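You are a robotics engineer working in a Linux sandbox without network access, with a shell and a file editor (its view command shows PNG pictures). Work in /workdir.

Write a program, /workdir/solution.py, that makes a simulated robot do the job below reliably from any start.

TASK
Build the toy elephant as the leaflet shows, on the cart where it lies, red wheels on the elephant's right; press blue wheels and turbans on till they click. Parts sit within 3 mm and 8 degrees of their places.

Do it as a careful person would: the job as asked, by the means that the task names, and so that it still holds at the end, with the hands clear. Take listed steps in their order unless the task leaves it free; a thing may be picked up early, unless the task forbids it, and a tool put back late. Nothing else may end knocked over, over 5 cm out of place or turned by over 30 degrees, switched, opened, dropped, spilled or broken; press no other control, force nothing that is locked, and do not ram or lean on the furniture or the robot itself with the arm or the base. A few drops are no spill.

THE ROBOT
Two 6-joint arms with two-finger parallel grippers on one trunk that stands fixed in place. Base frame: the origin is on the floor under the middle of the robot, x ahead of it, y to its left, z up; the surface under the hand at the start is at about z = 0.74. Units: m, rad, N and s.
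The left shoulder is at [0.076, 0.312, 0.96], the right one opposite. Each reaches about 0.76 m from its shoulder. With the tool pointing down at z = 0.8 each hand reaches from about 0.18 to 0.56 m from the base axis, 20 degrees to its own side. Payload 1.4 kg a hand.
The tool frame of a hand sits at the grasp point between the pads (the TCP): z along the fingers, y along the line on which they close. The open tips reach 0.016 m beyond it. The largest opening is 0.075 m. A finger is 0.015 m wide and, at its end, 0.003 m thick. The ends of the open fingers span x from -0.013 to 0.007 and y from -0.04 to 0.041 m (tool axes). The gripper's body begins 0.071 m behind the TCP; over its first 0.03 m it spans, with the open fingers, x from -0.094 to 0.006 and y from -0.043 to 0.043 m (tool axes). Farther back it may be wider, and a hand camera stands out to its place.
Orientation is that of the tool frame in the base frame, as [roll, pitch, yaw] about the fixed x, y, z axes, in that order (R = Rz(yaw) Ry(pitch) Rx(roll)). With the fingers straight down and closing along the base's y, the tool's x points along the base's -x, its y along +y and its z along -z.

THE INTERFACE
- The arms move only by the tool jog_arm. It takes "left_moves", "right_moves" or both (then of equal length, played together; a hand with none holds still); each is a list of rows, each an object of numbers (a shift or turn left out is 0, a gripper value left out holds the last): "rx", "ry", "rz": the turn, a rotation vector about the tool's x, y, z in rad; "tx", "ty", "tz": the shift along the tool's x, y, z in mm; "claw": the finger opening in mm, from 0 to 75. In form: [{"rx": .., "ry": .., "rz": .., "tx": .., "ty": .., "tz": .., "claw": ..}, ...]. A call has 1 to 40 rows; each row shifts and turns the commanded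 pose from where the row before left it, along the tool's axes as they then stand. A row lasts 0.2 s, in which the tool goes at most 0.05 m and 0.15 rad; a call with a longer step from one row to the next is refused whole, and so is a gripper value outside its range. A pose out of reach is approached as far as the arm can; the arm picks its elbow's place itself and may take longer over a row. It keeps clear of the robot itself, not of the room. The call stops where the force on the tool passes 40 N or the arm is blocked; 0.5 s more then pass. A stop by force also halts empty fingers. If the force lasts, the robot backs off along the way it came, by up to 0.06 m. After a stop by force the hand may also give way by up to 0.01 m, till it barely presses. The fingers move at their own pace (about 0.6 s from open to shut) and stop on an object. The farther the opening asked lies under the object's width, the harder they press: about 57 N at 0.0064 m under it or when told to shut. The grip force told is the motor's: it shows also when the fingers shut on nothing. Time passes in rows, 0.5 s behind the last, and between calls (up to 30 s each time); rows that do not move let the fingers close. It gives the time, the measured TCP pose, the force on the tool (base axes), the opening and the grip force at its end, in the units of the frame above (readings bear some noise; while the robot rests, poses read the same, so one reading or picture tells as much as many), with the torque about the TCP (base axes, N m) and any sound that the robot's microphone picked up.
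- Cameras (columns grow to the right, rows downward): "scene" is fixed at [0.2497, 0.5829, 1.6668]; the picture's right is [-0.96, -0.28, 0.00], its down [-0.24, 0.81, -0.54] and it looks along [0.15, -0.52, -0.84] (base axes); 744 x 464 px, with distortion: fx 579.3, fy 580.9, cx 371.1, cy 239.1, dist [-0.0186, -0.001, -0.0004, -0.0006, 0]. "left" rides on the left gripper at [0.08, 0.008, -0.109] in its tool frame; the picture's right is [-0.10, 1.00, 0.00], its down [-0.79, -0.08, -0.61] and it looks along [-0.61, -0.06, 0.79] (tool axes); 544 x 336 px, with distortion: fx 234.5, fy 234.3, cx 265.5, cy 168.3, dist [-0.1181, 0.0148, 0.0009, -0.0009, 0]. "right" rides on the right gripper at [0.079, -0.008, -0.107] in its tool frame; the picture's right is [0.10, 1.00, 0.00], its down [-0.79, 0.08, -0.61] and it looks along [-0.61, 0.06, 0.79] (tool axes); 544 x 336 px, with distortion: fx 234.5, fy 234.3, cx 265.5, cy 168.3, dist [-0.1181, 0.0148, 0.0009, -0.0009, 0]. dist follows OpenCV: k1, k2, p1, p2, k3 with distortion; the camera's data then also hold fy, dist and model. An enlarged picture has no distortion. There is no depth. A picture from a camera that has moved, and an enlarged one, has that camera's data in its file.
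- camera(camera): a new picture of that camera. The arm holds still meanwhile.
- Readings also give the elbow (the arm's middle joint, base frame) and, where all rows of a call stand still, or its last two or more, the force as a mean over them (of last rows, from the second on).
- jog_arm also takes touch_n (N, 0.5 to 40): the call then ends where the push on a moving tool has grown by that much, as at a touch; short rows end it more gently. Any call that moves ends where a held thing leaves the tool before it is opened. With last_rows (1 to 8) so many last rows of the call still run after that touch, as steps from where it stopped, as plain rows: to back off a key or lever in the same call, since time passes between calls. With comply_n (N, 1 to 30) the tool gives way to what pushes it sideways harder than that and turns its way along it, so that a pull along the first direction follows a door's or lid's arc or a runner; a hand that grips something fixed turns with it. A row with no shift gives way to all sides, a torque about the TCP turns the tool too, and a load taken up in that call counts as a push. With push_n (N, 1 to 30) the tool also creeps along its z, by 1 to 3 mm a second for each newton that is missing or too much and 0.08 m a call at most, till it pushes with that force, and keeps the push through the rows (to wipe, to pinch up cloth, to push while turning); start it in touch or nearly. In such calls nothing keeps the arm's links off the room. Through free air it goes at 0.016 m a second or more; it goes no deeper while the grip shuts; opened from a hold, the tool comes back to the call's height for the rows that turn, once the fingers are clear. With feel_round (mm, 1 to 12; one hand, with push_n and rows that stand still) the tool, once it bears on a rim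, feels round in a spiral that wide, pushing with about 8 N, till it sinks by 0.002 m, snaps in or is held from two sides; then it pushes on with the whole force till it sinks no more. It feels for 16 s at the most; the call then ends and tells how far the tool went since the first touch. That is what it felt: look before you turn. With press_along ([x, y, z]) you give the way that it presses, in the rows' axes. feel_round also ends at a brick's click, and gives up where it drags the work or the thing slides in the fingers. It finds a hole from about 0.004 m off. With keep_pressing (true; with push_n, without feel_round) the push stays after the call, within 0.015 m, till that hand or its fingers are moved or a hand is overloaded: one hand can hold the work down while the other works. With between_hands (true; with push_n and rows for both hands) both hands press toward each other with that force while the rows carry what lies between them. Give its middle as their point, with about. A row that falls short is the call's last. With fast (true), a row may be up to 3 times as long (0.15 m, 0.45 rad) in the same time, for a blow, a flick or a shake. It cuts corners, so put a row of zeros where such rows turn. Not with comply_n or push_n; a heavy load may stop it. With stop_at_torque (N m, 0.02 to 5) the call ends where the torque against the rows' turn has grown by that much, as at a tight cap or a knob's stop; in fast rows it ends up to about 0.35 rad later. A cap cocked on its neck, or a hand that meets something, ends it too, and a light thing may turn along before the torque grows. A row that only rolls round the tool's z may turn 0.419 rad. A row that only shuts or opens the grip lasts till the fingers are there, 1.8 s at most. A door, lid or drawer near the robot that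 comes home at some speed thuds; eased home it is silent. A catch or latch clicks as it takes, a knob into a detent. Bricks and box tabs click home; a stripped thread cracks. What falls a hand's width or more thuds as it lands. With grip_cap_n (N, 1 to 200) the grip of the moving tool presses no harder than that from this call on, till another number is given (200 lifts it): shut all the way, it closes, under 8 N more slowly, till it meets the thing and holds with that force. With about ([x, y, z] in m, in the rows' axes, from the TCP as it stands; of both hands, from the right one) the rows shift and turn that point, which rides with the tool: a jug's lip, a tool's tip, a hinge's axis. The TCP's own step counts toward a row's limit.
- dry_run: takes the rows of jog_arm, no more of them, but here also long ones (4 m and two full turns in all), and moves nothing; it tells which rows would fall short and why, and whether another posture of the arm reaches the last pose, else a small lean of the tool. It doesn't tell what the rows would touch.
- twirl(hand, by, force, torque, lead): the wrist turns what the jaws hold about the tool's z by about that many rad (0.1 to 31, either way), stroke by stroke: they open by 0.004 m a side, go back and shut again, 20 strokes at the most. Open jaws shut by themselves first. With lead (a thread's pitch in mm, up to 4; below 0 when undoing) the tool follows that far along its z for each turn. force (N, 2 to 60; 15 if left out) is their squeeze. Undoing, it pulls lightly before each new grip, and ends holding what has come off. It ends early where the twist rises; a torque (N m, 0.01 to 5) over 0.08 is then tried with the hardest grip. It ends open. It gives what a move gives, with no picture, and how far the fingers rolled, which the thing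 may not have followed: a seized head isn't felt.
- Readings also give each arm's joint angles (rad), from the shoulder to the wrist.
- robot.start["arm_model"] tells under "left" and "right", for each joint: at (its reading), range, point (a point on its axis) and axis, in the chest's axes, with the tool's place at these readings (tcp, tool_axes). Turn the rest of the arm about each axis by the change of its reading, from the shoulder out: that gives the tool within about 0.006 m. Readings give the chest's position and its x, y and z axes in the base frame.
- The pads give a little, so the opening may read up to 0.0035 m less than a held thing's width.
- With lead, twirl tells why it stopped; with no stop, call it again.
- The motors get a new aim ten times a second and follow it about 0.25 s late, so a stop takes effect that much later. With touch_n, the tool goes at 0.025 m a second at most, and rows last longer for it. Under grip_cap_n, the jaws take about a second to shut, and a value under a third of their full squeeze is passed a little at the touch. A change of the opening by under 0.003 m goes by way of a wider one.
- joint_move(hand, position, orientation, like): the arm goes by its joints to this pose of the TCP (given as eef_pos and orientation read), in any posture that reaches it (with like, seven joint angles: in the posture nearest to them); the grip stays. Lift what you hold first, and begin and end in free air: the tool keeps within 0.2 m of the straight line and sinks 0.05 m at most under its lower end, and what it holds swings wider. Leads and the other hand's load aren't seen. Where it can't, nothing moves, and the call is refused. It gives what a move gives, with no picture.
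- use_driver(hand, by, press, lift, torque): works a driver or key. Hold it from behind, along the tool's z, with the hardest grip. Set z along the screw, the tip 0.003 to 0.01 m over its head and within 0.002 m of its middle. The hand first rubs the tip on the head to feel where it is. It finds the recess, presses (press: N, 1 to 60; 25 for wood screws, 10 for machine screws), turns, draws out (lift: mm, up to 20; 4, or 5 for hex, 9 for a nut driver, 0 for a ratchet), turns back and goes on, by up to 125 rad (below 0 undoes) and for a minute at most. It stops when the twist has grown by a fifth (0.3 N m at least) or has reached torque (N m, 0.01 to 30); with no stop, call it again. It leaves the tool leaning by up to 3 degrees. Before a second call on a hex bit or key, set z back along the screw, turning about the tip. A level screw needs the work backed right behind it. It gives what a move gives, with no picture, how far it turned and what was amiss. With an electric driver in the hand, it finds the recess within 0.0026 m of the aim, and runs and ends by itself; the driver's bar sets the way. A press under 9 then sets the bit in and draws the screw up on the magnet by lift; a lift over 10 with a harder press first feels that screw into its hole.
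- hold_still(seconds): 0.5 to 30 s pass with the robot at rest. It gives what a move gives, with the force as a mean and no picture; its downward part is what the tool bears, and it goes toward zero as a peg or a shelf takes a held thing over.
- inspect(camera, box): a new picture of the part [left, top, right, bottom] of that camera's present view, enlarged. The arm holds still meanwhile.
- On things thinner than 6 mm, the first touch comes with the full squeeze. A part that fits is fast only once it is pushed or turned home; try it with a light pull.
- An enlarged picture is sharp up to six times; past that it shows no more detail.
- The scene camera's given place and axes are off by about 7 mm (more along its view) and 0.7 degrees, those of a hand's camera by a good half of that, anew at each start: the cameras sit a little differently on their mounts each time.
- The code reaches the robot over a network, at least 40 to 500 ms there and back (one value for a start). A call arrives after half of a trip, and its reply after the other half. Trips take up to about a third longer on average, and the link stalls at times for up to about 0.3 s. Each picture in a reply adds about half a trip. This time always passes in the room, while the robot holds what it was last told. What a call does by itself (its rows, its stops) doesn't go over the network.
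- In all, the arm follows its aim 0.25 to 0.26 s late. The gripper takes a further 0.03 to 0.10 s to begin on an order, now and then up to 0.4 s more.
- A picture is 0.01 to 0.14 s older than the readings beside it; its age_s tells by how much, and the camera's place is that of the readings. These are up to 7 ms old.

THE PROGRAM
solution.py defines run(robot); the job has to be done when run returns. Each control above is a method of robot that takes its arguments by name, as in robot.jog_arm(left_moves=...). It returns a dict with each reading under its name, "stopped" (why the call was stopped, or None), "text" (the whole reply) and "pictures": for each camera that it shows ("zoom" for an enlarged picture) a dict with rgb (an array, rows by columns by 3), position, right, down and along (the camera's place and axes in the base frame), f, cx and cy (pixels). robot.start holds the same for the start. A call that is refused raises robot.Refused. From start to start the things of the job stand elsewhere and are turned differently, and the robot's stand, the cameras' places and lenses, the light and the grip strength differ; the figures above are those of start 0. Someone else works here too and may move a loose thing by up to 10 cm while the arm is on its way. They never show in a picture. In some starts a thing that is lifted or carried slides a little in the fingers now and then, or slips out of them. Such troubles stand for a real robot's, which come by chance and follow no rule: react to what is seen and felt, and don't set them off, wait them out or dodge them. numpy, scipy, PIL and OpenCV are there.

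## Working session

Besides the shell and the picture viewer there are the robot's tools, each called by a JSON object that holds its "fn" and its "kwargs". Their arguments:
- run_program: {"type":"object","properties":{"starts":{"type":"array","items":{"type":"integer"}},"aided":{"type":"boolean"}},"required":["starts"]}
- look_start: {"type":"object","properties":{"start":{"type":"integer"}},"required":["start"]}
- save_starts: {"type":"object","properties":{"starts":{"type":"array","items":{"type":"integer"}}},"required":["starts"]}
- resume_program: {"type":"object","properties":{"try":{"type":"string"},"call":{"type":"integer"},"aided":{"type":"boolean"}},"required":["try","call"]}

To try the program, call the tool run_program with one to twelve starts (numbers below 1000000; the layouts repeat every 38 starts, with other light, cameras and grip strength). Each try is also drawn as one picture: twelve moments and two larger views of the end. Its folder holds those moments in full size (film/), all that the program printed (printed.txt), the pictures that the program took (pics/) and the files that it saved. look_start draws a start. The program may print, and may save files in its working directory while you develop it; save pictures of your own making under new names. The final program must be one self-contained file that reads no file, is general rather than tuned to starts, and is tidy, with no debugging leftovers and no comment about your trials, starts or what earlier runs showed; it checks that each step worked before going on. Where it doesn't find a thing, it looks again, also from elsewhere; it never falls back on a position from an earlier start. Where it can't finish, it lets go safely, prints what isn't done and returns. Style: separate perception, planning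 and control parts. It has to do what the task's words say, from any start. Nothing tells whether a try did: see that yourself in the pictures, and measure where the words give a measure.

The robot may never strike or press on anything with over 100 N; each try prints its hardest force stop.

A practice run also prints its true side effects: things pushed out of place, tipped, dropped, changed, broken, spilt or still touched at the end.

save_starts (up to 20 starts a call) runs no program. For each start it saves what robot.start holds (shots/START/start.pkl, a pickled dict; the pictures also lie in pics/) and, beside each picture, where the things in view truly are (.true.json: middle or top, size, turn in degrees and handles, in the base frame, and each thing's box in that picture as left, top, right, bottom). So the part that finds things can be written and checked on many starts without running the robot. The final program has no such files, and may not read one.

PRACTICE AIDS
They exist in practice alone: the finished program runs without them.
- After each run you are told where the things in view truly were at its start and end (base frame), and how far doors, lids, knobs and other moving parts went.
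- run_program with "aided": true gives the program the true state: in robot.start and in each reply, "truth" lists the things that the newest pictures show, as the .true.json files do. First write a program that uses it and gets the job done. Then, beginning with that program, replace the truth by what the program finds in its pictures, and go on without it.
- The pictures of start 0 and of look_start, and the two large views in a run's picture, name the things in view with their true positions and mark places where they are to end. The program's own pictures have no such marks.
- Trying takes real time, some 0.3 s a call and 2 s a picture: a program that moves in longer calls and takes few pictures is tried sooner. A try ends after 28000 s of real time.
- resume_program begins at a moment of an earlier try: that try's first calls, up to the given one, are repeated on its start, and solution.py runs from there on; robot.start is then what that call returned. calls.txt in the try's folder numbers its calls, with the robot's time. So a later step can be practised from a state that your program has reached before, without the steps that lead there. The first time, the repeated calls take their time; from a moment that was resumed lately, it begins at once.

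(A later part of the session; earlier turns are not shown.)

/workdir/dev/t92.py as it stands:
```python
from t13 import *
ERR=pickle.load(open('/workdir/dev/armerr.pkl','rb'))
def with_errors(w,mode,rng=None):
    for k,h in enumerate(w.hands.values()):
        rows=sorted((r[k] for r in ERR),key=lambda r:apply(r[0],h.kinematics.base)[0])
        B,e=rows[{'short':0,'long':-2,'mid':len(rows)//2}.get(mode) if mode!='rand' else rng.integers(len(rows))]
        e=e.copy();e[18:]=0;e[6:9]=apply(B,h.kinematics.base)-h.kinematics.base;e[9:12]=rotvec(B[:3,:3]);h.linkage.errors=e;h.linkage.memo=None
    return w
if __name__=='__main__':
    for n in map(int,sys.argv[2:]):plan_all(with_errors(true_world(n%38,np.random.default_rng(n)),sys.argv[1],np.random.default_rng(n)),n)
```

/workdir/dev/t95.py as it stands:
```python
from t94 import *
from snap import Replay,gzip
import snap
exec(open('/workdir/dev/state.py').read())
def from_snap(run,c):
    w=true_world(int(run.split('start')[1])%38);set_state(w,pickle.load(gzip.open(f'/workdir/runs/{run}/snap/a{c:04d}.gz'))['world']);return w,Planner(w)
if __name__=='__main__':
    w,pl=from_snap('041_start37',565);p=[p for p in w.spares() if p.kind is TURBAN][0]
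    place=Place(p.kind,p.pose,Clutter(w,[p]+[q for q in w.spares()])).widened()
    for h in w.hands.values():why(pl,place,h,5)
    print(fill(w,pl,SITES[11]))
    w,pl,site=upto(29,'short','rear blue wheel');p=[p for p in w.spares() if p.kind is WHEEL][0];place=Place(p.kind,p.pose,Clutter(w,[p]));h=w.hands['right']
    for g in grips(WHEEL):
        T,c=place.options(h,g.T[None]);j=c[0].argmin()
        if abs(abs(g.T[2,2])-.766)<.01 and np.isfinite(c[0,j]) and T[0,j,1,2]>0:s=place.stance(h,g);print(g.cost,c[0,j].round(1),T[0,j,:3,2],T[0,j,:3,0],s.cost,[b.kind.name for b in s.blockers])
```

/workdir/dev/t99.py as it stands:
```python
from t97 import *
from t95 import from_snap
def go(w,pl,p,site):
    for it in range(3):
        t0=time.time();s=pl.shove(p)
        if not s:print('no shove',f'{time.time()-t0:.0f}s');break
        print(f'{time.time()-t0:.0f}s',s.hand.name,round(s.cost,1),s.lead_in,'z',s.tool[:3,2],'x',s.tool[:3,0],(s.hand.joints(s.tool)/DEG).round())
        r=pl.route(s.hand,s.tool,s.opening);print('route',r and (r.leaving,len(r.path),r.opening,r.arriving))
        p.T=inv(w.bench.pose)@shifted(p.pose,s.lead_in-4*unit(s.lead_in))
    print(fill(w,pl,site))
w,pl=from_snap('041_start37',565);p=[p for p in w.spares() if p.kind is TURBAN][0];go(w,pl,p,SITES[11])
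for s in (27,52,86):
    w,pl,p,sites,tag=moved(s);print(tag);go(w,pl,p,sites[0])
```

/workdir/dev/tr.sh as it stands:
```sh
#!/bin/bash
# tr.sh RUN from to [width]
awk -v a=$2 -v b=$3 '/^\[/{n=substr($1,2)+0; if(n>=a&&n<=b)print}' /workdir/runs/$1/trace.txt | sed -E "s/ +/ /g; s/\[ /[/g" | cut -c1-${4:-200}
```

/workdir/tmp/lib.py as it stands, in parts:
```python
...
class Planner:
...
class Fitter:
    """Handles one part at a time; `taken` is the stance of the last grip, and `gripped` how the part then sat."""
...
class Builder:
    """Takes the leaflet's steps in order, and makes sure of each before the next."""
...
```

```bash
cd /workdir; pkill -f t97.py; pkill -f t92.py; (timeout 280 python dev/smoke.py 35 > tmp/s1.txt 2>&1 &) ; timeout 280 python dev/smoke.py 3 0.03 2>&1 | tail -8; sleep 5; tail -8 tmp/s1.txt
```

```text
[546] ## Setback at the rear blue wheel: fake stop
[591] ## Setback at the rear blue wheel: fake stop
[644] ## Setback at the rear blue wheel: fake stop
[681] ## Setback at the rear blue wheel: fake stop
[694] ## Setback at the rear blue wheel: fake stop
[698] ## Stopped, since fake stop. Not done: rear blue wheel, elephant, ears, saddle, seat, rear rider, front rider, rear turban, front turban, parasol, rear guard, front guard.
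159s
[935] ## The elephant is built.
125s
```

{"fn": "run_program", "kwargs": {"starts": [32,35,37,21,24,25,29,30,31,23,74,20]}}

```text
start 32: the program ran to its end; ended at 1603 s after 875 calls; force stops 0; side effects: none; picture: runs/043_start32/film.png
truly, at the start (base frame, m): red wheel with axle middle [0.468, 0.18, 0.768], turned -69.0 degrees; red wheel with axle middle [0.548, 0.18, 0.768], turned -69.0 degrees; wooden elephant middle [0.677, 0.253, 0.791], turned 101.0 degrees; elephant ears middle [0.683, -0.207, 0.77], turned -90.0 degrees; red saddle middle [0.539, 0.286, 0.76], turned 8.0 degrees; yellow seat middle [0.449, 0.358, 0.751], turned 47.0 degrees; toy parasol middle [0.506, -0.36, 0.776], turned -53.0 degrees; blue rider middle [0.515, 0.074, 0.764], turned 71.0 degrees; green guard middle [0.387, -0.222, 0.762], turned -175.0 degrees; blue rider middle [0.425, -0.028, 0.764], turned 145.0 degrees; green guard middle [0.613, -0.128, 0.762], turned -67.0 degrees; blue wheel middle [0.468, -0.17, 0.768], turned 180.0 degrees; blue wheel middle [0.548, -0.17, 0.768], turned 180.0 degrees; orange turban middle [0.423, -0.42, 0.748], turned 136.0 degrees; orange turban middle [0.505, -0.255, 0.748], turned -86.0 degrees; jar middle [0.513, 0.455, 0.756], turned -90.0 degrees
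truly, at the end (base frame, m): red wheel with axle middle [0.503, -0.02, 0.767], turned 0.0 degrees; wooden elephant middle [0.561, -0.02, 0.839], turned 179.0 degrees; elephant ears middle [0.533, -0.02, 0.866], turned -91.0 degrees; red saddle middle [0.587, -0.02, 0.862], turned -1.0 degrees; yellow seat middle [0.587, -0.02, 0.893], turned -2.0 degrees; toy parasol middle [0.586, -0.02, 0.943], turned 99.0 degrees; blue rider middle [0.564, -0.019, 0.916], turned 112.0 degrees; green guard middle [0.696, -0.021, 0.805], turned 164.0 degrees; blue rider middle [0.609, -0.02, 0.916], turned -146.0 degrees; green guard middle [0.47, -0.019, 0.805], turned -149.0 degrees; blue wheel middle [0.503, -0.058, 0.767], turned 0.0 degrees; blue wheel middle [0.663, -0.059, 0.767], turned -1.0 degrees; orange turban middle [0.564, -0.019, 0.942], turned -130.0 degrees; orange turban middle [0.609, -0.02, 0.942], turned -114.0 degrees; red parcel middle [0.473, 0.565, 0.757], turned -93.0 degrees; jar middle [0.513, 0.455, 0.756], turned -90.0 degrees
[875] ## The elephant is built.

start 35: the program ran to its end; ended at 1267 s after 830 calls; force stops 0; side effects: none; picture: runs/043_start35/film.png
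truly, at the start (base frame, m): red wheel with axle middle [0.418, 0.33, 0.768], turned -69.0 degrees; red wheel with axle middle [0.498, 0.33, 0.768], turned -69.0 degrees; wooden elephant middle [0.619, 0.338, 0.791], turned 49.0 degrees; elephant ears middle [0.633, -0.057, 0.77], turned -90.0 degrees; red saddle middle [0.392, 0.461, 0.76], turned -70.0 degrees; yellow seat middle [0.364, 0.209, 0.751], turned 26.0 degrees; toy parasol middle [0.418, -0.109, 0.776], turned -108.0 degrees; blue rider middle [0.703, -0.045, 0.764], turned -142.0 degrees; green guard middle [0.544, -0.227, 0.762], turned -27.0 degrees; blue rider middle [0.605, 0.069, 0.764], turned -173.0 degrees; green guard middle [0.318, 0.104, 0.762], turned -59.0 degrees; blue wheel middle [0.418, -0.02, 0.768], turned 180.0 degrees; blue wheel middle [0.498, -0.02, 0.768], turned 180.0 degrees; orange turban middle [0.35, 0.02, 0.748], turned -115.0 degrees; orange turban middle [0.493, -0.228, 0.748], turned -96.0 degrees; gilt spire middle [0.373, -0.43, 0.76], turned -90.0 degrees
truly, at the end (base frame, m): red wheel with axle middle [0.453, 0.129, 0.767], turned 0.0 degrees; red wheel with axle middle [0.613, 0.129, 0.767], turned 0.0 degrees; wooden elephant middle [0.511, 0.13, 0.839], turned 180.0 degrees; elephant ears middle [0.483, 0.13, 0.866], turned -90.0 degrees; red saddle middle [0.537, 0.13, 0.862], turned 0.0 degrees; yellow seat middle [0.536, 0.13, 0.893], turned 0.0 degrees; toy parasol middle [0.536, 0.13, 0.943], turned 52.0 degrees; blue rider middle [0.559, 0.13, 0.916], turned -108.0 degrees; green guard middle [0.42, 0.13, 0.805], turned 46.0 degrees; blue rider middle [0.514, 0.13, 0.916], turned 22.0 degrees; green guard middle [0.646, 0.129, 0.805], turned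 -43.0 degrees; blue wheel middle [0.453, 0.091, 0.767], turned -180.0 degrees; orange turban middle [0.514, 0.13, 0.942], turned -64.0 degrees; orange turban middle [0.559, 0.13, 0.942], turned -56.0 degrees; gilt spire middle [0.373, -0.43, 0.76], turned -90.0 degrees; green altar block middle [0.383, -0.57, 0.753], turned -86.0 degrees
[830] ## The elephant is built.

start 37: the program ran to its end; ended at 1492 s after 824 calls; force stops 0; side effects: none; picture: runs/043_start37/film.png
truly, at the start (base frame, m): red wheel with axle middle [0.318, 0.33, 0.768], turned -69.0 degrees; red wheel with axle middle [0.398, 0.33, 0.768], turned -69.0 degrees; wooden elephant middle [0.484, 0.293, 0.791], turned -111.0 degrees; elephant ears middle [0.533, -0.057, 0.77], turned -90.0 degrees; red saddle middle [0.482, 0.435, 0.76], turned 81.0 degrees; yellow seat middle [0.241, 0.249, 0.751], turned 39.0 degrees; toy parasol middle [0.418, -0.146, 0.776], turned 2.0 degrees; blue rider middle [0.37, -0.104, 0.764], turned -113.0 degrees; green guard middle [0.604, -0.093, 0.762], turned -155.0 degrees; blue rider middle [0.249, -0.023, 0.764], turned -103.0 degrees; green guard middle [0.262, 0.109, 0.762], turned -37.0 degrees; blue wheel middle [0.318, -0.02, 0.768], turned -180.0 degrees; blue wheel middle [0.398, -0.02, 0.768], turned -180.0 degrees; orange turban middle [0.314, 0.207, 0.748], turned -178.0 degrees; orange turban middle [0.382, 0.041, 0.748], turned 21.0 degrees; pine toy cart middle [0.433, 0.13, 0.776], turned -180.0 degrees
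truly, at the end (base frame, m): red wheel with axle middle [0.354, 0.128, 0.767], turned 1.0 degrees; red wheel with axle middle [0.514, 0.131, 0.767], turned 1.0 degrees; wooden elephant middle [0.412, 0.129, 0.839], turned -178.0 degrees; elephant ears middle [0.384, 0.129, 0.866], turned -88.0 degrees; red saddle middle [0.438, 0.13, 0.862], turned 2.0 degrees; yellow seat middle [0.438, 0.131, 0.893], turned 2.0 degrees; toy parasol middle [0.438, 0.131, 0.943], turned 75.0 degrees; blue rider middle [0.416, 0.13, 0.916], turned 121.0 degrees; green guard middle [0.32, 0.128, 0.805], turned -94.0 degrees; blue rider middle [0.461, 0.131, 0.916], turned 36.0 degrees; green guard middle [0.547, 0.133, 0.805], turned 132.0 degrees; blue wheel middle [0.354, 0.09, 0.767], turned 1.0 degrees; blue wheel middle [0.514, 0.093, 0.767], turned 1.0 degrees; orange turban middle [0.416, 0.13, 0.942], turned 179.0 degrees; gilt spire middle [0.273, -0.43, 0.76], turned -90.0 degrees; green altar block middle [0.283, -0.57, 0.753], turned -86.0 degrees
[551] ## Setback at the front turban: the turban isn't where it was
[659] ## Setback at the parasol: it doesn't sit in its place
[824] ## The elephant is built.

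start 21: the program ran to its end; ended at 1823 s after 1000 calls; force stops 0; side effects: none; picture: runs/043_start21/film.png
truly, at the start (base frame, m): red wheel with axle middle [0.368, 0.38, 0.768], turned -69.0 degrees; red wheel with axle middle [0.448, 0.38, 0.768], turned -69.0 degrees; wooden elephant middle [0.621, 0.311, 0.791], turned 56.0 degrees; elephant ears middle [0.583, -0.007, 0.77], turned -90.0 degrees; red saddle middle [0.325, 0.468, 0.76], turned -172.0 degrees; yellow seat middle [0.635, 0.442, 0.751], turned 48.0 degrees; toy parasol middle [0.54, -0.171, 0.776], turned -110.0 degrees; blue rider middle [0.55, 0.096, 0.764], turned 149.0 degrees; green guard middle [0.399, -0.072, 0.762], turned 161.0 degrees; blue rider middle [0.381, -0.177, 0.764], turned -128.0 degrees; green guard middle [0.434, -0.026, 0.762], turned -152.0 degrees; blue wheel middle [0.368, 0.03, 0.768], turned 180.0 degrees; blue wheel middle [0.448, 0.03, 0.768], turned 180.0 degrees; orange turban middle [0.324, -0.038, 0.748], turned -106.0 degrees; orange turban middle [0.482, 0.076, 0.748], turned 17.0 degrees; gilt spire middle [0.323, -0.38, 0.76], turned -90.0 degrees
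truly, at the end (base frame, m): red wheel with axle middle [0.562, 0.178, 0.767], turned 0.0 degrees; red wheel with axle middle [0.402, 0.179, 0.767], turned 0.0 degrees; wooden elephant middle [0.461, 0.18, 0.839], turned 180.0 degrees; elephant ears middle [0.433, 0.18, 0.866], turned -90.0 degrees; red saddle middle [0.487, 0.179, 0.862], turned 180.0 degrees; yellow seat middle [0.487, 0.18, 0.893], turned 1.0 degrees; toy parasol middle [0.487, 0.18, 0.943], turned -12.0 degrees; blue rider middle [0.464, 0.18, 0.916], turned 90.0 degrees; green guard middle [0.596, 0.179, 0.805], turned -159.0 degrees; blue rider middle [0.509, 0.181, 0.916], turned -46.0 degrees; green guard middle [0.369, 0.179, 0.805], turned 13.0 degrees; blue wheel middle [0.402, 0.141, 0.767], turned 0.0 degrees; blue wheel middle [0.562, 0.14, 0.767], turned 0.0 degrees; orange turban middle [0.509, 0.181, 0.942], turned -65.0 degrees; orange turban middle [0.464, 0.18, 0.942], turned 14.0 degrees; green altar block middle [0.333, -0.52, 0.753], turned -86.0 degrees
[103] ## Setback at the rear axle: stopped in row 9 (left hand): the held thing left the tool; the commanded pose is now the measured one
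[345] ## Setback at the elephant: the elephant isn't where it was
[367] ## Setback at the elephant: the elephant isn't where it was
[390] ## Setback at the elephant: the elephant isn't where it was
[580] ## Setback at the seat: the seat isn't where it was
[1000] ## The elephant is built.

start 24: the program ran to its end; ended at 1494 s after 794 calls; force stops 0; side effects: none; picture: runs/043_start24/film.png
truly, at the start (base frame, m): red wheel with axle middle [0.418, 0.28, 0.768], turned -69.0 degrees; red wheel with axle middle [0.498, 0.28, 0.768], turned -69.0 degrees; wooden elephant middle [0.664, 0.291, 0.791], turned 109.0 degrees; elephant ears middle [0.633, -0.107, 0.77], turned -90.0 degrees; red saddle middle [0.516, 0.462, 0.76], turned -39.0 degrees; yellow seat middle [0.45, 0.18, 0.751], turned -108.0 degrees; toy parasol middle [0.705, -0.204, 0.776], turned 46.0 degrees; blue rider middle [0.568, -0.256, 0.764], turned 16.0 degrees; green guard middle [0.474, -0.273, 0.762], turned 116.0 degrees; blue rider middle [0.499, -0.133, 0.764], turned 2.0 degrees; green guard middle [0.431, -0.157, 0.762], turned 71.0 degrees; blue wheel middle [0.418, -0.07, 0.768], turned 180.0 degrees; blue wheel middle [0.498, -0.07, 0.768], turned 180.0 degrees; orange turban middle [0.688, -0.068, 0.748], turned 66.0 degrees; orange turban middle [0.487, -0.176, 0.748], turned 24.0 degrees; gilt spire middle [0.373, -0.48, 0.76], turned -90.0 degrees
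truly, at the end (base frame, m): red wheel with axle middle [0.613, 0.078, 0.767], turned -1.0 degrees; red wheel with axle middle [0.453, 0.078, 0.767], turned 0.0 degrees; wooden elephant middle [0.511, 0.079, 0.839], turned 180.0 degrees; elephant ears middle [0.483, 0.079, 0.866], turned -91.0 degrees; red saddle middle [0.537, 0.079, 0.862], turned 0.0 degrees; yellow seat middle [0.537, 0.079, 0.893], turned -1.0 degrees; toy parasol middle [0.537, 0.079, 0.943], turned 145.0 degrees; blue rider middle [0.515, 0.08, 0.916], turned 56.0 degrees; green guard middle [0.42, 0.08, 0.805], turned 154.0 degrees; blue rider middle [0.56, 0.079, 0.916], turned 46.0 degrees; green guard middle [0.645, 0.078, 0.805], turned 6.0 degrees; blue wheel middle [0.453, 0.04, 0.767], turned 0.0 degrees; blue wheel middle [0.612, 0.04, 0.767], turned -1.0 degrees; orange turban middle [0.515, 0.08, 0.942], turned 65.0 degrees; orange turban middle [0.56, 0.079, 0.942], turned 19.0 degrees; gilt spire middle [0.373, -0.48, 0.76], turned -90.0 degrees
[794] ## The elephant is built.

start 25: the program ran to its end; ended at 1411 s after 909 calls; force stops 0; side effects: none; picture: runs/043_start25/film.png
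truly, at the start (base frame, m): red wheel with axle middle [0.418, 0.33, 0.768], turned -69.0 degrees; red wheel with axle middle [0.498, 0.33, 0.768], turned -69.0 degrees; wooden elephant middle [0.649, 0.309, 0.791], turned -79.0 degrees; elephant ears middle [0.633, -0.057, 0.77], turned -90.0 degrees; red saddle middle [0.498, 0.223, 0.76], turned 69.0 degrees; yellow seat middle [0.37, 0.216, 0.751], turned 136.0 degrees; toy parasol middle [0.536, -0.202, 0.776], turned 42.0 degrees; blue rider middle [0.42, -0.202, 0.764], turned 51.0 degrees; green guard middle [0.335, -0.028, 0.762], turned -48.0 degrees; blue rider middle [0.438, -0.077, 0.764], turned 108.0 degrees; green guard middle [0.729, -0.102, 0.762], turned -53.0 degrees; blue wheel middle [0.418, -0.02, 0.768], turned 180.0 degrees; blue wheel middle [0.498, -0.02, 0.768], turned 180.0 degrees; orange turban middle [0.564, 0.026, 0.748], turned 148.0 degrees; orange turban middle [0.395, 0.054, 0.748], turned 170.0 degrees; pine toy cart middle [0.533, 0.13, 0.776], turned 180.0 degrees
truly, at the end (base frame, m): red wheel with axle middle [0.453, 0.129, 0.767], turned 180.0 degrees; red wheel with axle middle [0.613, 0.128, 0.767], turned -1.0 degrees; wooden elephant middle [0.511, 0.13, 0.839], turned 179.0 degrees; elephant ears middle [0.482, 0.13, 0.866], turned -91.0 degrees; red saddle middle [0.537, 0.13, 0.862], turned -1.0 degrees; yellow seat middle [0.537, 0.13, 0.893], turned 179.0 degrees; toy parasol middle [0.537, 0.13, 0.943], turned -152.0 degrees; blue rider middle [0.515, 0.131, 0.916], turned 121.0 degrees; green guard middle [0.646, 0.128, 0.805], turned -22.0 degrees; blue rider middle [0.56, 0.13, 0.916], turned 77.0 degrees; green guard middle [0.42, 0.13, 0.805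], turned -38.0 degrees; blue wheel middle [0.453, 0.091, 0.767], turned 180.0 degrees; orange turban middle [0.56, 0.13, 0.942], turned 138.0 degrees; orange turban middle [0.515, 0.131, 0.942], turned -130.0 degrees; gilt spire middle [0.373, -0.43, 0.76], turned -90.0 degrees; green altar block middle [0.383, -0.57, 0.753], turned -86.0 degrees
[909] ## The elephant is built.

start 29: the program ran to its end; ended at 1441 s after 840 calls; force stops 0; side effects: none; picture: runs/043_start29/film.png
truly, at the start (base frame, m): red wheel with axle middle [0.368, 0.38, 0.768], turned -69.0 degrees; red wheel with axle middle [0.448, 0.38, 0.768], turned -69.0 degrees; wooden elephant middle [0.554, 0.367, 0.791], turned 113.0 degrees; elephant ears middle [0.583, -0.007, 0.77], turned -90.0 degrees; red saddle middle [0.648, 0.472, 0.76], turned -33.0 degrees; yellow seat middle [0.344, 0.5, 0.751], turned 155.0 degrees; toy parasol middle [0.655, -0.094, 0.776], turned 73.0 degrees; blue rider middle [0.401, -0.07, 0.764], turned -179.0 degrees; green guard middle [0.444, -0.13, 0.762], turned 68.0 degrees; blue rider middle [0.31, 0.042, 0.764], turned 53.0 degrees; green guard middle [0.485, -0.135, 0.762], turned -32.0 degrees; blue wheel middle [0.368, 0.03, 0.768], turned 180.0 degrees; blue wheel middle [0.448, 0.03, 0.768], turned 180.0 degrees; orange turban middle [0.476, -0.183, 0.748], turned -12.0 degrees; orange turban middle [0.542, -0.147, 0.748], turned -157.0 degrees; gilt spire middle [0.323, -0.38, 0.76], turned -90.0 degrees
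truly, at the end (base frame, m): red wheel with axle middle [0.404, 0.179, 0.767], turned -180.0 degrees; red wheel with axle middle [0.564, 0.179, 0.767], turned 0.0 degrees; wooden elephant middle [0.462, 0.18, 0.839], turned 180.0 degrees; elephant ears middle [0.434, 0.18, 0.866], turned -90.0 degrees; red saddle middle [0.488, 0.18, 0.862], turned 0.0 degrees; yellow seat middle [0.488, 0.18, 0.893], turned 180.0 degrees; toy parasol middle [0.487, 0.18, 0.943], turned -168.0 degrees; blue rider middle [0.465, 0.181, 0.916], turned -149.0 degrees; green guard middle [0.597, 0.18, 0.805], turned 69.0 degrees; blue rider middle [0.511, 0.181, 0.916], turned 93.0 degrees; green guard middle [0.371, 0.179, 0.805], turned 19.0 degrees; blue wheel middle [0.564, 0.141, 0.767], turned 0.0 degrees; blue wheel middle [0.404, 0.141, 0.767], turned 0.0 degrees; orange turban middle [0.465, 0.181, 0.942], turned 64.0 degrees; orange turban middle [0.511, 0.181, 0.942], turned -91.0 degrees; green altar block middle [0.333, -0.52, 0.753], turned -86.0 degrees
[840] ## The elephant is built.

start 30: the program ran to its end; ended at 1333 s after 823 calls; force stops 0; side effects: none; picture: runs/043_start30/film.png
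truly, at the start (base frame, m): red wheel with axle middle [0.418, 0.23, 0.768], turned -69.0 degrees; red wheel with axle middle [0.498, 0.23, 0.768], turned -69.0 degrees; wooden elephant middle [0.667, 0.2, 0.791], turned -70.0 degrees; elephant ears middle [0.633, -0.157, 0.77], turned -90.0 degrees; red saddle middle [0.336, 0.052, 0.76], turned 120.0 degrees; yellow seat middle [0.522, 0.339, 0.751], turned -166.0 degrees; toy parasol middle [0.585, -0.167, 0.776], turned -1.0 degrees; blue rider middle [0.565, -0.04, 0.764], turned -1.0 degrees; green guard middle [0.655, -0.064, 0.762], turned -63.0 degrees; blue rider middle [0.361, -0.172, 0.764], turned -145.0 degrees; green guard middle [0.484, -0.17, 0.762], turned -129.0 degrees; blue wheel middle [0.418, -0.12, 0.768], turned 180.0 degrees; blue wheel middle [0.498, -0.12, 0.768], turned 180.0 degrees; orange turban middle [0.546, -0.289, 0.748], turned -115.0 degrees; orange turban middle [0.528, -0.227, 0.748], turned -15.0 degrees; pine toy cart middle [0.533, 0.03, 0.776], turned 180.0 degrees
truly, at the end (base frame, m): red wheel with axle middle [0.452, 0.03, 0.767], turned 0.0 degrees; red wheel with axle middle [0.612, 0.029, 0.767], turned 0.0 degrees; wooden elephant middle [0.51, 0.03, 0.839], turned 180.0 degrees; elephant ears middle [0.482, 0.03, 0.866], turned -91.0 degrees; red saddle middle [0.535, 0.03, 0.862], turned 180.0 degrees; yellow seat middle [0.535, 0.03, 0.893], turned 180.0 degrees; toy parasol middle [0.535, 0.03, 0.943], turned 134.0 degrees; blue rider middle [0.513, 0.03, 0.916], turned -95.0 degrees; green guard middle [0.419, 0.031, 0.805], turned -68.0 degrees; blue rider middle [0.557, 0.03, 0.916], turned -102.0 degrees; green guard middle [0.645, 0.029, 0.805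], turned -134.0 degrees; blue wheel middle [0.612, -0.009, 0.767], turned 0.0 degrees; blue wheel middle [0.452, -0.008, 0.767], turned 0.0 degrees; orange turban middle [0.557, 0.03, 0.942], turned -107.0 degrees; orange turban middle [0.513, 0.03, 0.942], turned -71.0 degrees; gilt spire middle [0.373, -0.53, 0.76], turned -90.0 degrees
[823] ## The elephant is built.

start 31: the program ran to its end; ended at 936 s after 616 calls; force stops 0; side effects: none; picture: runs/043_start31/film.png
truly, at the start (base frame, m): red wheel with axle middle [0.418, 0.23, 0.768], turned -69.0 degrees; red wheel with axle middle [0.498, 0.23, 0.768], turned -69.0 degrees; wooden elephant middle [0.618, 0.282, 0.791], turned -90.0 degrees; elephant ears middle [0.633, -0.157, 0.77], turned -90.0 degrees; red saddle middle [0.344, 0.17, 0.76], turned -149.0 degrees; yellow seat middle [0.451, 0.348, 0.751], turned -71.0 degrees; toy parasol middle [0.574, -0.197, 0.776], turned -167.0 degrees; blue rider middle [0.356, 0.024, 0.764], turned -69.0 degrees; green guard middle [0.361, 0.072, 0.762], turned 45.0 degrees; blue rider middle [0.38, -0.271, 0.764], turned 17.0 degrees; green guard middle [0.689, -0.039, 0.762], turned -159.0 degrees; blue wheel middle [0.418, -0.12, 0.768], turned 180.0 degrees; blue wheel middle [0.498, -0.12, 0.768], turned 180.0 degrees; orange turban middle [0.406, 0.108, 0.748], turned -26.0 degrees; orange turban middle [0.459, -0.322, 0.748], turned -167.0 degrees; jar middle [0.463, 0.505, 0.756], turned -90.0 degrees
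truly, at the end (base frame, m): red wheel with axle middle [0.452, 0.029, 0.767], turned -180.0 degrees; red wheel with axle middle [0.612, 0.028, 0.767], turned 0.0 degrees; wooden elephant middle [0.51, 0.03, 0.839], turned -180.0 degrees; elephant ears middle [0.659, -0.15, 0.756], turned -85.0 degrees; red saddle middle [0.344, 0.17, 0.76], turned -149.0 degrees; yellow seat middle [0.451, 0.348, 0.751], turned -71.0 degrees; toy parasol middle [0.518, -0.168, 0.776], turned -96.0 degrees; blue rider middle [0.356, 0.024, 0.764], turned -69.0 degrees; green guard middle [0.361, 0.072, 0.762], turned 45.0 degrees; blue rider middle [0.38, -0.271, 0.764], turned 17.0 degrees; green guard middle [0.689, -0.039, 0.762], turned -159.0 degrees; blue wheel middle [0.453, -0.009, 0.767], turned 0.0 degrees; orange turban middle [0.406, 0.108, 0.748], turned -26.0 degrees; orange turban middle [0.459, -0.322, 0.748], turned -167.0 degrees; gilt spire middle [0.373, -0.53, 0.76], turned -90.0 degrees; orange roof tier middle [0.448, -0.493, 0.748], turned -89.0 degrees
[554] ## Setback at the ears: the fingers don't close on the ears as they should
[575] ## Setback at the ears: the fingers don't close on the ears as they should
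[599] ## Setback at the ears: the fingers don't close on the ears as they should
[609] ## Setback at the ears: no way to do it was found
[615] ## Setback at the ears: no way to do it was found
[616] ## Stopped, since no way to do it was found. Not done: ears, saddle, seat, rear rider, front rider, rear turban, front turban, parasol, rear guard, front guard.

start 23: the program ran to its end; ended at 1417 s after 901 calls; force stops 0; side effects: none; picture: runs/043_start23/film.png
truly, at the start (base frame, m): red wheel with axle middle [0.418, 0.33, 0.768], turned -69.0 degrees; red wheel with axle middle [0.498, 0.33, 0.768], turned -69.0 degrees; wooden elephant middle [0.593, 0.289, 0.791], turned -80.0 degrees; elephant ears middle [0.633, -0.057, 0.77], turned -90.0 degrees; red saddle middle [0.698, 0.373, 0.76], turned -59.0 degrees; yellow seat middle [0.55, 0.436, 0.751], turned -33.0 degrees; toy parasol middle [0.546, -0.135, 0.776], turned -5.0 degrees; blue rider middle [0.338, -0.262, 0.764], turned 160.0 degrees; green guard middle [0.42, 0.222, 0.762], turned -180.0 degrees; blue rider middle [0.406, -0.108, 0.764], turned 146.0 degrees; green guard middle [0.562, -0.026, 0.762], turned -2.0 degrees; blue wheel middle [0.418, -0.02, 0.768], turned -180.0 degrees; blue wheel middle [0.498, -0.02, 0.768], turned -180.0 degrees; orange turban middle [0.462, 0.057, 0.748], turned 140.0 degrees; orange turban middle [0.358, -0.173, 0.748], turned 164.0 degrees; gilt spire middle [0.373, -0.43, 0.76], turned -90.0 degrees
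truly, at the end (base frame, m): red wheel with axle middle [0.452, 0.129, 0.767], turned 1.0 degrees; red wheel with axle middle [0.613, 0.129, 0.767], turned 0.0 degrees; wooden elephant middle [0.511, 0.13, 0.839], turned 180.0 degrees; elephant ears middle [0.483, 0.13, 0.866], turned -91.0 degrees; red saddle middle [0.537, 0.129, 0.862], turned 179.0 degrees; yellow seat middle [0.536, 0.129, 0.893], turned -1.0 degrees; toy parasol middle [0.537, 0.129, 0.943], turned 125.0 degrees; blue rider middle [0.514, 0.129, 0.916], turned -122.0 degrees; green guard middle [0.419, 0.13, 0.805], turned 33.0 degrees; blue rider middle [0.559, 0.129, 0.916], turned 120.0 degrees; green guard middle [0.646, 0.13, 0.805], turned -163.0 degrees; blue wheel middle [0.453, 0.091, 0.767], turned 0.0 degrees; blue wheel middle [0.613, 0.091, 0.767], turned 0.0 degrees; orange turban middle [0.514, 0.129, 0.942], turned -146.0 degrees; orange turban middle [0.559, 0.129, 0.942], turned -147.0 degrees; gilt spire middle [0.373, -0.43, 0.76], turned -90.0 degrees
[901] ## The elephant is built.

start 74: the program ran to its end; ended at 1538 s after 968 calls; force stops 0; side effects: none; picture: runs/043_start74/film.png
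truly, at the start (base frame, m): red wheel with axle middle [0.418, 0.38, 0.768], turned -69.0 degrees; red wheel with axle middle [0.498, 0.38, 0.768], turned -69.0 degrees; wooden elephant middle [0.626, 0.334, 0.791], turned -38.0 degrees; elephant ears middle [0.633, -0.007, 0.77], turned -90.0 degrees; red saddle middle [0.371, 0.272, 0.76], turned 106.0 degrees; yellow seat middle [0.412, 0.486, 0.751], turned 24.0 degrees; toy parasol middle [0.489, -0.11, 0.776], turned 124.0 degrees; blue rider middle [0.494, -0.192, 0.764], turned -58.0 degrees; green guard middle [0.35, 0.098, 0.762], turned -84.0 degrees; blue rider middle [0.643, -0.173, 0.764], turned -103.0 degrees; green guard middle [0.556, 0.089, 0.762], turned -4.0 degrees; blue wheel middle [0.418, 0.03, 0.768], turned 180.0 degrees; blue wheel middle [0.498, 0.03, 0.768], turned 180.0 degrees; orange turban middle [0.617, 0.12, 0.748], turned -8.0 degrees; orange turban middle [0.679, 0.071, 0.748], turned -39.0 degrees; red roof tier middle [0.448, -0.255, 0.748], turned -94.0 degrees
truly, at the end (base frame, m): red wheel with axle middle [0.453, 0.179, 0.767], turned 0.0 degrees; red wheel with axle middle [0.613, 0.179, 0.767], turned 0.0 degrees; wooden elephant middle [0.512, 0.18, 0.839], turned -180.0 degrees; elephant ears middle [0.484, 0.18, 0.866], turned -89.0 degrees; red saddle middle [0.537, 0.18, 0.862], turned -180.0 degrees; yellow seat middle [0.537, 0.18, 0.893], turned 0.0 degrees; toy parasol middle [0.537, 0.18, 0.943], turned 62.0 degrees; blue rider middle [0.56, 0.18, 0.916], turned 8.0 degrees; green guard middle [0.42, 0.18, 0.805], turned -130.0 degrees; blue rider middle [0.515, 0.18, 0.916], turned -74.0 degrees; green guard middle [0.646, 0.179, 0.805], turned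 176.0 degrees; blue wheel middle [0.613, 0.141, 0.767], turned 0.0 degrees; blue wheel middle [0.453, 0.141, 0.767], turned 0.0 degrees; orange turban middle [0.515, 0.18, 0.942], turned 141.0 degrees; orange turban middle [0.56, 0.18, 0.942], turned -54.0 degrees; green altar block middle [0.383, -0.52, 0.753], turned -86.0 degrees
[968] ## The elephant is built.

start 20: the program ran to its end; ended at 1207 s after 796 calls; force stops 0; side effects: none; picture: runs/043_start20/film.png
truly, at the start (base frame, m): red wheel with axle middle [0.318, 0.18, 0.768], turned -69.0 degrees; red wheel with axle middle [0.398, 0.18, 0.768], turned -69.0 degrees; wooden elephant middle [0.512, 0.142, 0.791], turned -99.0 degrees; elephant ears middle [0.533, -0.207, 0.77], turned -90.0 degrees; red saddle middle [0.313, 0.317, 0.76], turned -156.0 degrees; yellow seat middle [0.416, 0.076, 0.751], turned -39.0 degrees; toy parasol middle [0.666, -0.3, 0.776], turned -121.0 degrees; blue rider middle [0.423, -0.092, 0.764], turned -34.0 degrees; green guard middle [0.41, -0.359, 0.762], turned -81.0 degrees; blue rider middle [0.517, -0.126, 0.764], turned -72.0 degrees; green guard middle [0.317, -0.26, 0.762], turned 167.0 degrees; blue wheel middle [0.318, -0.17, 0.768], turned 180.0 degrees; blue wheel middle [0.398, -0.17, 0.768], turned 180.0 degrees; orange turban middle [0.258, -0.201, 0.748], turned 157.0 degrees; orange turban middle [0.374, -0.272, 0.748], turned 145.0 degrees; pine toy cart middle [0.433, -0.02, 0.776], turned 180.0 degrees
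truly, at the end (base frame, m): red wheel with axle middle [0.514, -0.022, 0.767], turned 0.0 degrees; red wheel with axle middle [0.354, -0.021, 0.767], turned 0.0 degrees; wooden elephant middle [0.413, -0.02, 0.839], turned 180.0 degrees; elephant ears middle [0.384, -0.02, 0.866], turned -90.0 degrees; red saddle middle [0.438, -0.021, 0.862], turned 179.0 degrees; yellow seat middle [0.438, -0.02, 0.893], turned -1.0 degrees; toy parasol middle [0.438, -0.02, 0.943], turned -159.0 degrees; blue rider middle [0.416, -0.02, 0.916], turned -104.0 degrees; green guard middle [0.321, -0.021, 0.805], turned -55.0 degrees; green guard middle [0.547, -0.02, 0.805], turned -71.0 degrees; blue wheel middle [0.514, -0.06, 0.767], turned 0.0 degrees; blue wheel middle [0.354, -0.059, 0.767], turned 180.0 degrees; orange turban middle [0.416, -0.02, 0.942], turned 170.0 degrees; orange turban middle [0.46, -0.021, 0.942], turned 45.0 degrees; gilt spire middle [0.273, -0.58, 0.76], turned -90.0 degrees; red parcel middle [0.323, 0.565, 0.757], turned -93.0 degrees
[796] ## The elephant is built.
```

```bash
cd /workdir
cp -r src tmp/src_043; dev/tr.sh 043_start31 530 616 220
```

```text
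[533] follow -> elephant True s0.89x160 / s0.88x160 err sd[0.34, 0.41, 0.51]
[533] inspect -> elephant 0.15 [-0.1 0.1 0.3] [0.2 -0.3 0.3]
[533] ADVANCE ears t=810 real=1354 cpu=148
[535] follow -> ears True s0.77x119 / s0.78x114 / s0.78x118 err sd[0.18, 0.23, 0.12]
[536] follow -> guard True s0.83x91 / s0.85x91 / s0.82x91 err sd[0.19, 0.21, 0.09]
[537] follow -> turban True s0.76x107 / s0.86x106 / s0.79x106 err sd[0.22, 0.27, 0.29]
[539] follow -> turban True r0.91x99 s0.85x96 / r0.91x99 s0.86x96 / r0.91x98 s0.87x97 err sd[0.18, 0.25, 0.16]
[539] next_carry ears None .
[539] next_carry -> <ears 15.6 to [388.9 -205.1 743.5]>
[539] take ears <right c1.3 z[0.64, 0.02, -0.77] x[-0.8 -0. -0.6] at[640.9 -125.3 773.5] o47>
[544] follow -> ears True r0.83x102 s0.81x84 r0.85x100 / r0.82x101 s0.80x85 r0.85x100 / r0.84x101 s0.80x85 r0.85x100 err sd[0.15, 0.16, 0.11]
[551] follow -> ears True r0.82x111 s0.89x54 / r0.81x112 s0.90x53 err sd[0.18, 0.19, 0.11]
[554] ## Setback at the ears: the fingers don't close on the ears as they should
[560] follow -> elephant True s0.89x160 / s0.89x160 err sd[0.34, 0.41, 0.51]
[560] inspect -> elephant 0.14 [0. -0. 0.2] [0.2 -0.3 0.3]
[560] ADVANCE ears t=852 real=1401 cpu=156
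[562] follow -> ears True s0.74x120 / s0.74x120 / s0.75x117 err sd[0.18, 0.22, 0.12]
[563] follow -> guard True s0.81x91 / s0.83x91 / s0.82x91 err sd[0.19, 0.21, 0.09]
[565] follow -> turban True r0.90x98 s0.86x96 / r0.91x98 s0.85x96 / r0.89x98 s0.87x96 err sd[0.18, 0.26, 0.17]
[565] next_carry ears None .
[565] next_carry -> <ears 15.2 to [556.5 -289.8 743.7]>
[565] take ears <right c0.8 z[0.62, 0.15, -0.77] x[-0.7 -0.2 -0.6] at[654.6 -182.8 773.2] o47>
[569] follow -> ears True r0.79x114 s0.78x114 r0.80x114 / r0.80x115 s0.78x115 r0.80x115 / r0.79x118 s0.77x115 r0.80x118 err sd[0.13, 0.14, 0.1]
[574] follow -> ears True r0.78x108 s0.78x92 / r0.77x107 s0.78x94 err sd[0.14, 0.17, 0.1]
[575] ## Setback at the ears: the fingers don't close on the ears as they should
[580] follow -> elephant True s0.89x160 / s0.90x160 err sd[0.34, 0.41, 0.51]
[580] inspect -> elephant 0.14 [0.1 -0.1 0.1] [0.2 -0.3 0.3]
[580] ADVANCE ears t=880 real=1434 cpu=162
[582] follow -> ears True s0.36x115 / s0.76x114 / s0.76x121 err sd[0.27, 0.34, 0.27]
[583] follow -> guard True s0.83x91 / s0.84x91 / s0.83x92 err sd[0.19, 0.21, 0.09]
[585] follow -> turban True r0.91x98 s0.86x96 / r0.91x99 s0.86x96 / r0.91x97 s0.86x97 err sd[0.19, 0.26, 0.17]
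[585] next_carry ears None .
[585] next_carry -> <ears 16.1 to [388.8 -205.2 743.6]>
[585] take ears <right c0.7 z[0.64, 0.0, -0.77] x[-0.8 0. -0.6] at[657.5 -128.3 773.5] o47>
[590] follow -> ears True r0.80x110 s0.81x95 r0.84x109 / r0.81x109 s0.81x92 r0.82x109 / r0.80x108 s0.81x93 r0.83x108 err sd[0.16, 0.17, 0.16]
[596] follow -> ears True r0.74x111 s0.86x60 / r0.80x108 s0.87x60 err sd[0.18, 0.2, 0.15]
[599] ## Setback at the ears: the fingers don't close on the ears as they should
[604] follow -> elephant True s0.89x160 / s0.90x160 err sd[0.34, 0.41, 0.51]
[604] inspect -> elephant 0.16 [0.1 -0.1 0. ] [0.2 -0.3 0.3]
[604] ADVANCE ears t=917 real=1482 cpu=170
[606] follow -> ears True s0.15x125 / s0.21x114 / s0.84x97 err sd[1.21, 1.74, 1.93]
[607] follow -> guard True s0.84x91 / s0.85x91 / s0.85x91 err sd[0.19, 0.21, 0.1]
[609] follow -> turban True r0.91x99 s0.87x96 / r0.90x98 s0.86x96 / r0.91x98 s0.86x96 err sd[0.19, 0.27, 0.18]
[609] next_carry ears None .
[609] next_carry -> None
[609] ## Setback at the ears: no way to do it was found
[611] follow -> elephant True s0.89x160 / s0.89x160 err sd[0.34, 0.41, 0.51]
[611] inspect -> elephant 0.15 [0.1 -0.1 0.1] [0.2 -0.3 0.3]
[611] ADVANCE ears t=929 real=1515 cpu=180
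[613] follow -> guard True s0.82x91 / s0.84x91 / s0.86x91 err sd[1.3, 1.6, 2.1]
[615] follow -> turban True r0.91x98 s0.86x95 / r0.91x98 s0.84x95 / r0.92x100 s0.85x97 err sd[0.19, 0.27, 0.18]
[615] next_carry ears None .
[615] next_carry -> None
[615] ## Setback at the ears: no way to do it was found
[616] ## Stopped, since no way to do it was found. Not done: ears, saddle, seat, rear rider, front rider, rear turban, front turban, parasol, rear guard, front guard.
[616] END robot time 936.4 cpu 186
```

```bash
cd /workdir; cat dev/sh.py; cat dev/tr.sh; df -h . | tail -1; ls runs/043_start31; ls dev
```

```text
import sys,glob,cv2,numpy as np
run=glob.glob('/workdir/runs/'+sys.argv[1])[0];rows=[];W=1850;tiles=[]
for a in sys.argv[2:]:
    for f in sorted(glob.glob(f'{run}/v{int(a):04d}_*.jpg')):
        im=cv2.imread(f);cv2.putText(im,f.split('/')[-1],(3,14),0,.5,(0,255,255),1);tiles.append(im[:,:W])
row=[]
for t in tiles+[None]:
    if t is None or sum(x.shape[1] for x in row)+t.shape[1]>W:
        r=np.hstack(row);rows.append(r);row=[]
    row.append(t)
w=max(r.shape[1] for r in rows)
cv2.imwrite('/workdir/tmp/v.png',np.vstack([np.pad(r,((0,0),(0,w-r.shape[1]),(0,0))) for r in rows]))
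#!/bin/bash
# tr.sh RUN from to [width]
awk -v a=$2 -v b=$3 '/^\[/{n=substr($1,2)+0; if(n>=a&&n<=b)print}' /workdir/runs/$1/trace.txt | sed -E "s/ +/ /g; s/\[ /[/g" | cut -c1-${4:-200}
/dev/vda        252G   28G   54G  35% /
calls.txt
film
film.png
log.pkl
pics
printed.txt
snap
solution.py
trace.txt
v0004_obs.jpg
v0017_obs.jpg
v0020_obs.jpg
v0025_obs.jpg
v0027_obs.jpg
v0031_parasol.jpg
v0032_guard.jpg
v0033_turban.jpg
v0035_turban.jpg
v0041_axle.jpg
v0046_axle.jpg
v0051_axle.jpg
v0055_axle.jpg
v0059_axle.jpg
v0075_axle.jpg
v0081_axle.jpg
v0085_turban.jpg
v0090_axle.jpg
v0094_axle.jpg
v0098_axle.jpg
v0101_axle.jpg
v0112_axle.jpg
v0114_parasol.jpg
v0115_guard.jpg
v0116_turban.jpg
v0118_turban.jpg
v0119_axle.jpg
v0123_axle.jpg
v0125_axle.jpg
v0129_axle.jpg
v0133_axle.jpg
v0137_axle.jpg
v0142_axle.jpg
v0149_axle.jpg
v0167_axle.jpg
v0172_axle.jpg
v0175_parasol.jpg
v0176_turban.jpg
v0178_turban.jpg
v0182_wheel.jpg
v0187_wheel.jpg
v0193_wheel.jpg
v0196_wheel.jpg
v0199_axle.jpg
v0209_wheel.jpg
v0211_wheel.jpg
v0223_axle.jpg
v0226_turban.jpg
v0230_wheel.jpg
v0235_wheel.jpg
v0240_wheel.jpg
v0243_wheel.jpg
v0246_axle.jpg
v0256_wheel.jpg
v0259_wheel.jpg
v0260_wheel.jpg
v0270_axle.jpg
v0272_turban.jpg
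v0273_turban.jpg
v0279_elephant.jpg
v0284_elephant.jpg
v0289_elephant.jpg
v0293_elephant.jpg
v0296_elephant.jpg
v0300_elephant.jpg
v0310_elephant.jpg
v0312_turban.jpg
v0317_ears.jpg
v0325_ears.jpg
v0330_ears.jpg
v0335_ears.jpg
v0341_ears.jpg
v0346_ears.jpg
v0349_ears.jpg
v0355_ears.jpg
v0357_ears.jpg
v0367_ears.jpg
v0380_ears.jpg
v0385_ears.jpg
v0397_ears.jpg
v0402_ears.jpg
v0418_ears.jpg
v0425_ears.jpg
v0441_ears.jpg
v0453_elephant.jpg
v0455_parasol.jpg
v0456_guard.jpg
v0457_turban.jpg
v0459_turban.jpg
v0460_ears.jpg
v0464_ears.jpg
v0473_ears.jpg
v0479_parasol.jpg
v0484_ears.jpg
v0490_ears.jpg
v0497_elephant.jpg
v0499_guard.jpg
v0500_turban.jpg
v0502_turban.jpg
v0506_ears.jpg
v0511_elephant.jpg
v0513_guard.jpg
v0514_turban.jpg
v0516_turban.jpg
v0521_ears.jpg
v0527_ears.jpg
v0533_elephant.jpg
v0535_ears.jpg
v0536_guard.jpg
v0537_turban.jpg
v0539_turban.jpg
v0544_ears.jpg
v0551_ears.jpg
v0560_elephant.jpg
v0562_ears.jpg
v0563_guard.jpg
v0565_turban.jpg
v0569_ears.jpg
v0574_ears.jpg
v0580_elephant.jpg
v0582_ears.jpg
v0583_guard.jpg
v0585_turban.jpg
v0590_ears.jpg
v0596_ears.jpg
v0604_elephant.jpg
v0606_ears.jpg
v0607_guard.jpg
v0609_turban.jpg
v0611_elephant.jpg
v0613_guard.jpg
v0615_turban.jpg
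armerr.pkl
ba.py
ba0.py
build.py
c_shapes.tpl
calls.py
ed.py
exp_parasol.py
fake.py
hooks.py
leaf.py
leaflets.pkl
load.py
log.py
mont.py
moves.py
off.py
pix.py
plot.py
poses.pkl
rect.py
sh.py
shape.json
shp.py
simple_arm.py
smoke.py
snap.py
st.py
stage.py
stage2.py
state.py
t1.py
t10.py
t100.py
t11.py
t12.py
t13.py
t14.py
t15.py
t16.py
t17.py
t18.py
t19.py
t2.py
t20.py
t21.py
t22.py
t23.py
t24.py
t25.py
t26.py
t27.py
t28.py
t29.py
t3.py
t30.py
t31.py
t32.py
t33.py
t34.py
t35.py
t36.py
t37.py
t38.py
t39.py
t4.py
t40.py
t41.py
t42.py
t43.py
t44.py
t45.py
t46.py
t47.py
t48.py
t49.py
t5.py
t50.py
t51.py
t52.py
t53.py
t54.py
t55.py
t56.py
t57.py
t58.py
t59.py
t6.py
t60.py
t61.py
t62.py
t63.py
t7.py
t70.py
t71.py
t72.py
t73.py
t74.py
t75.py
t76.py
t8.py
t80.py
t81.py
t82.py
t83.py
t9.py
t90.py
t91.py
t92.py
t93.py
t94.py
t95.py
t96.py
t97.py
t98.py
t99.py
tr.sh
trk.py
```

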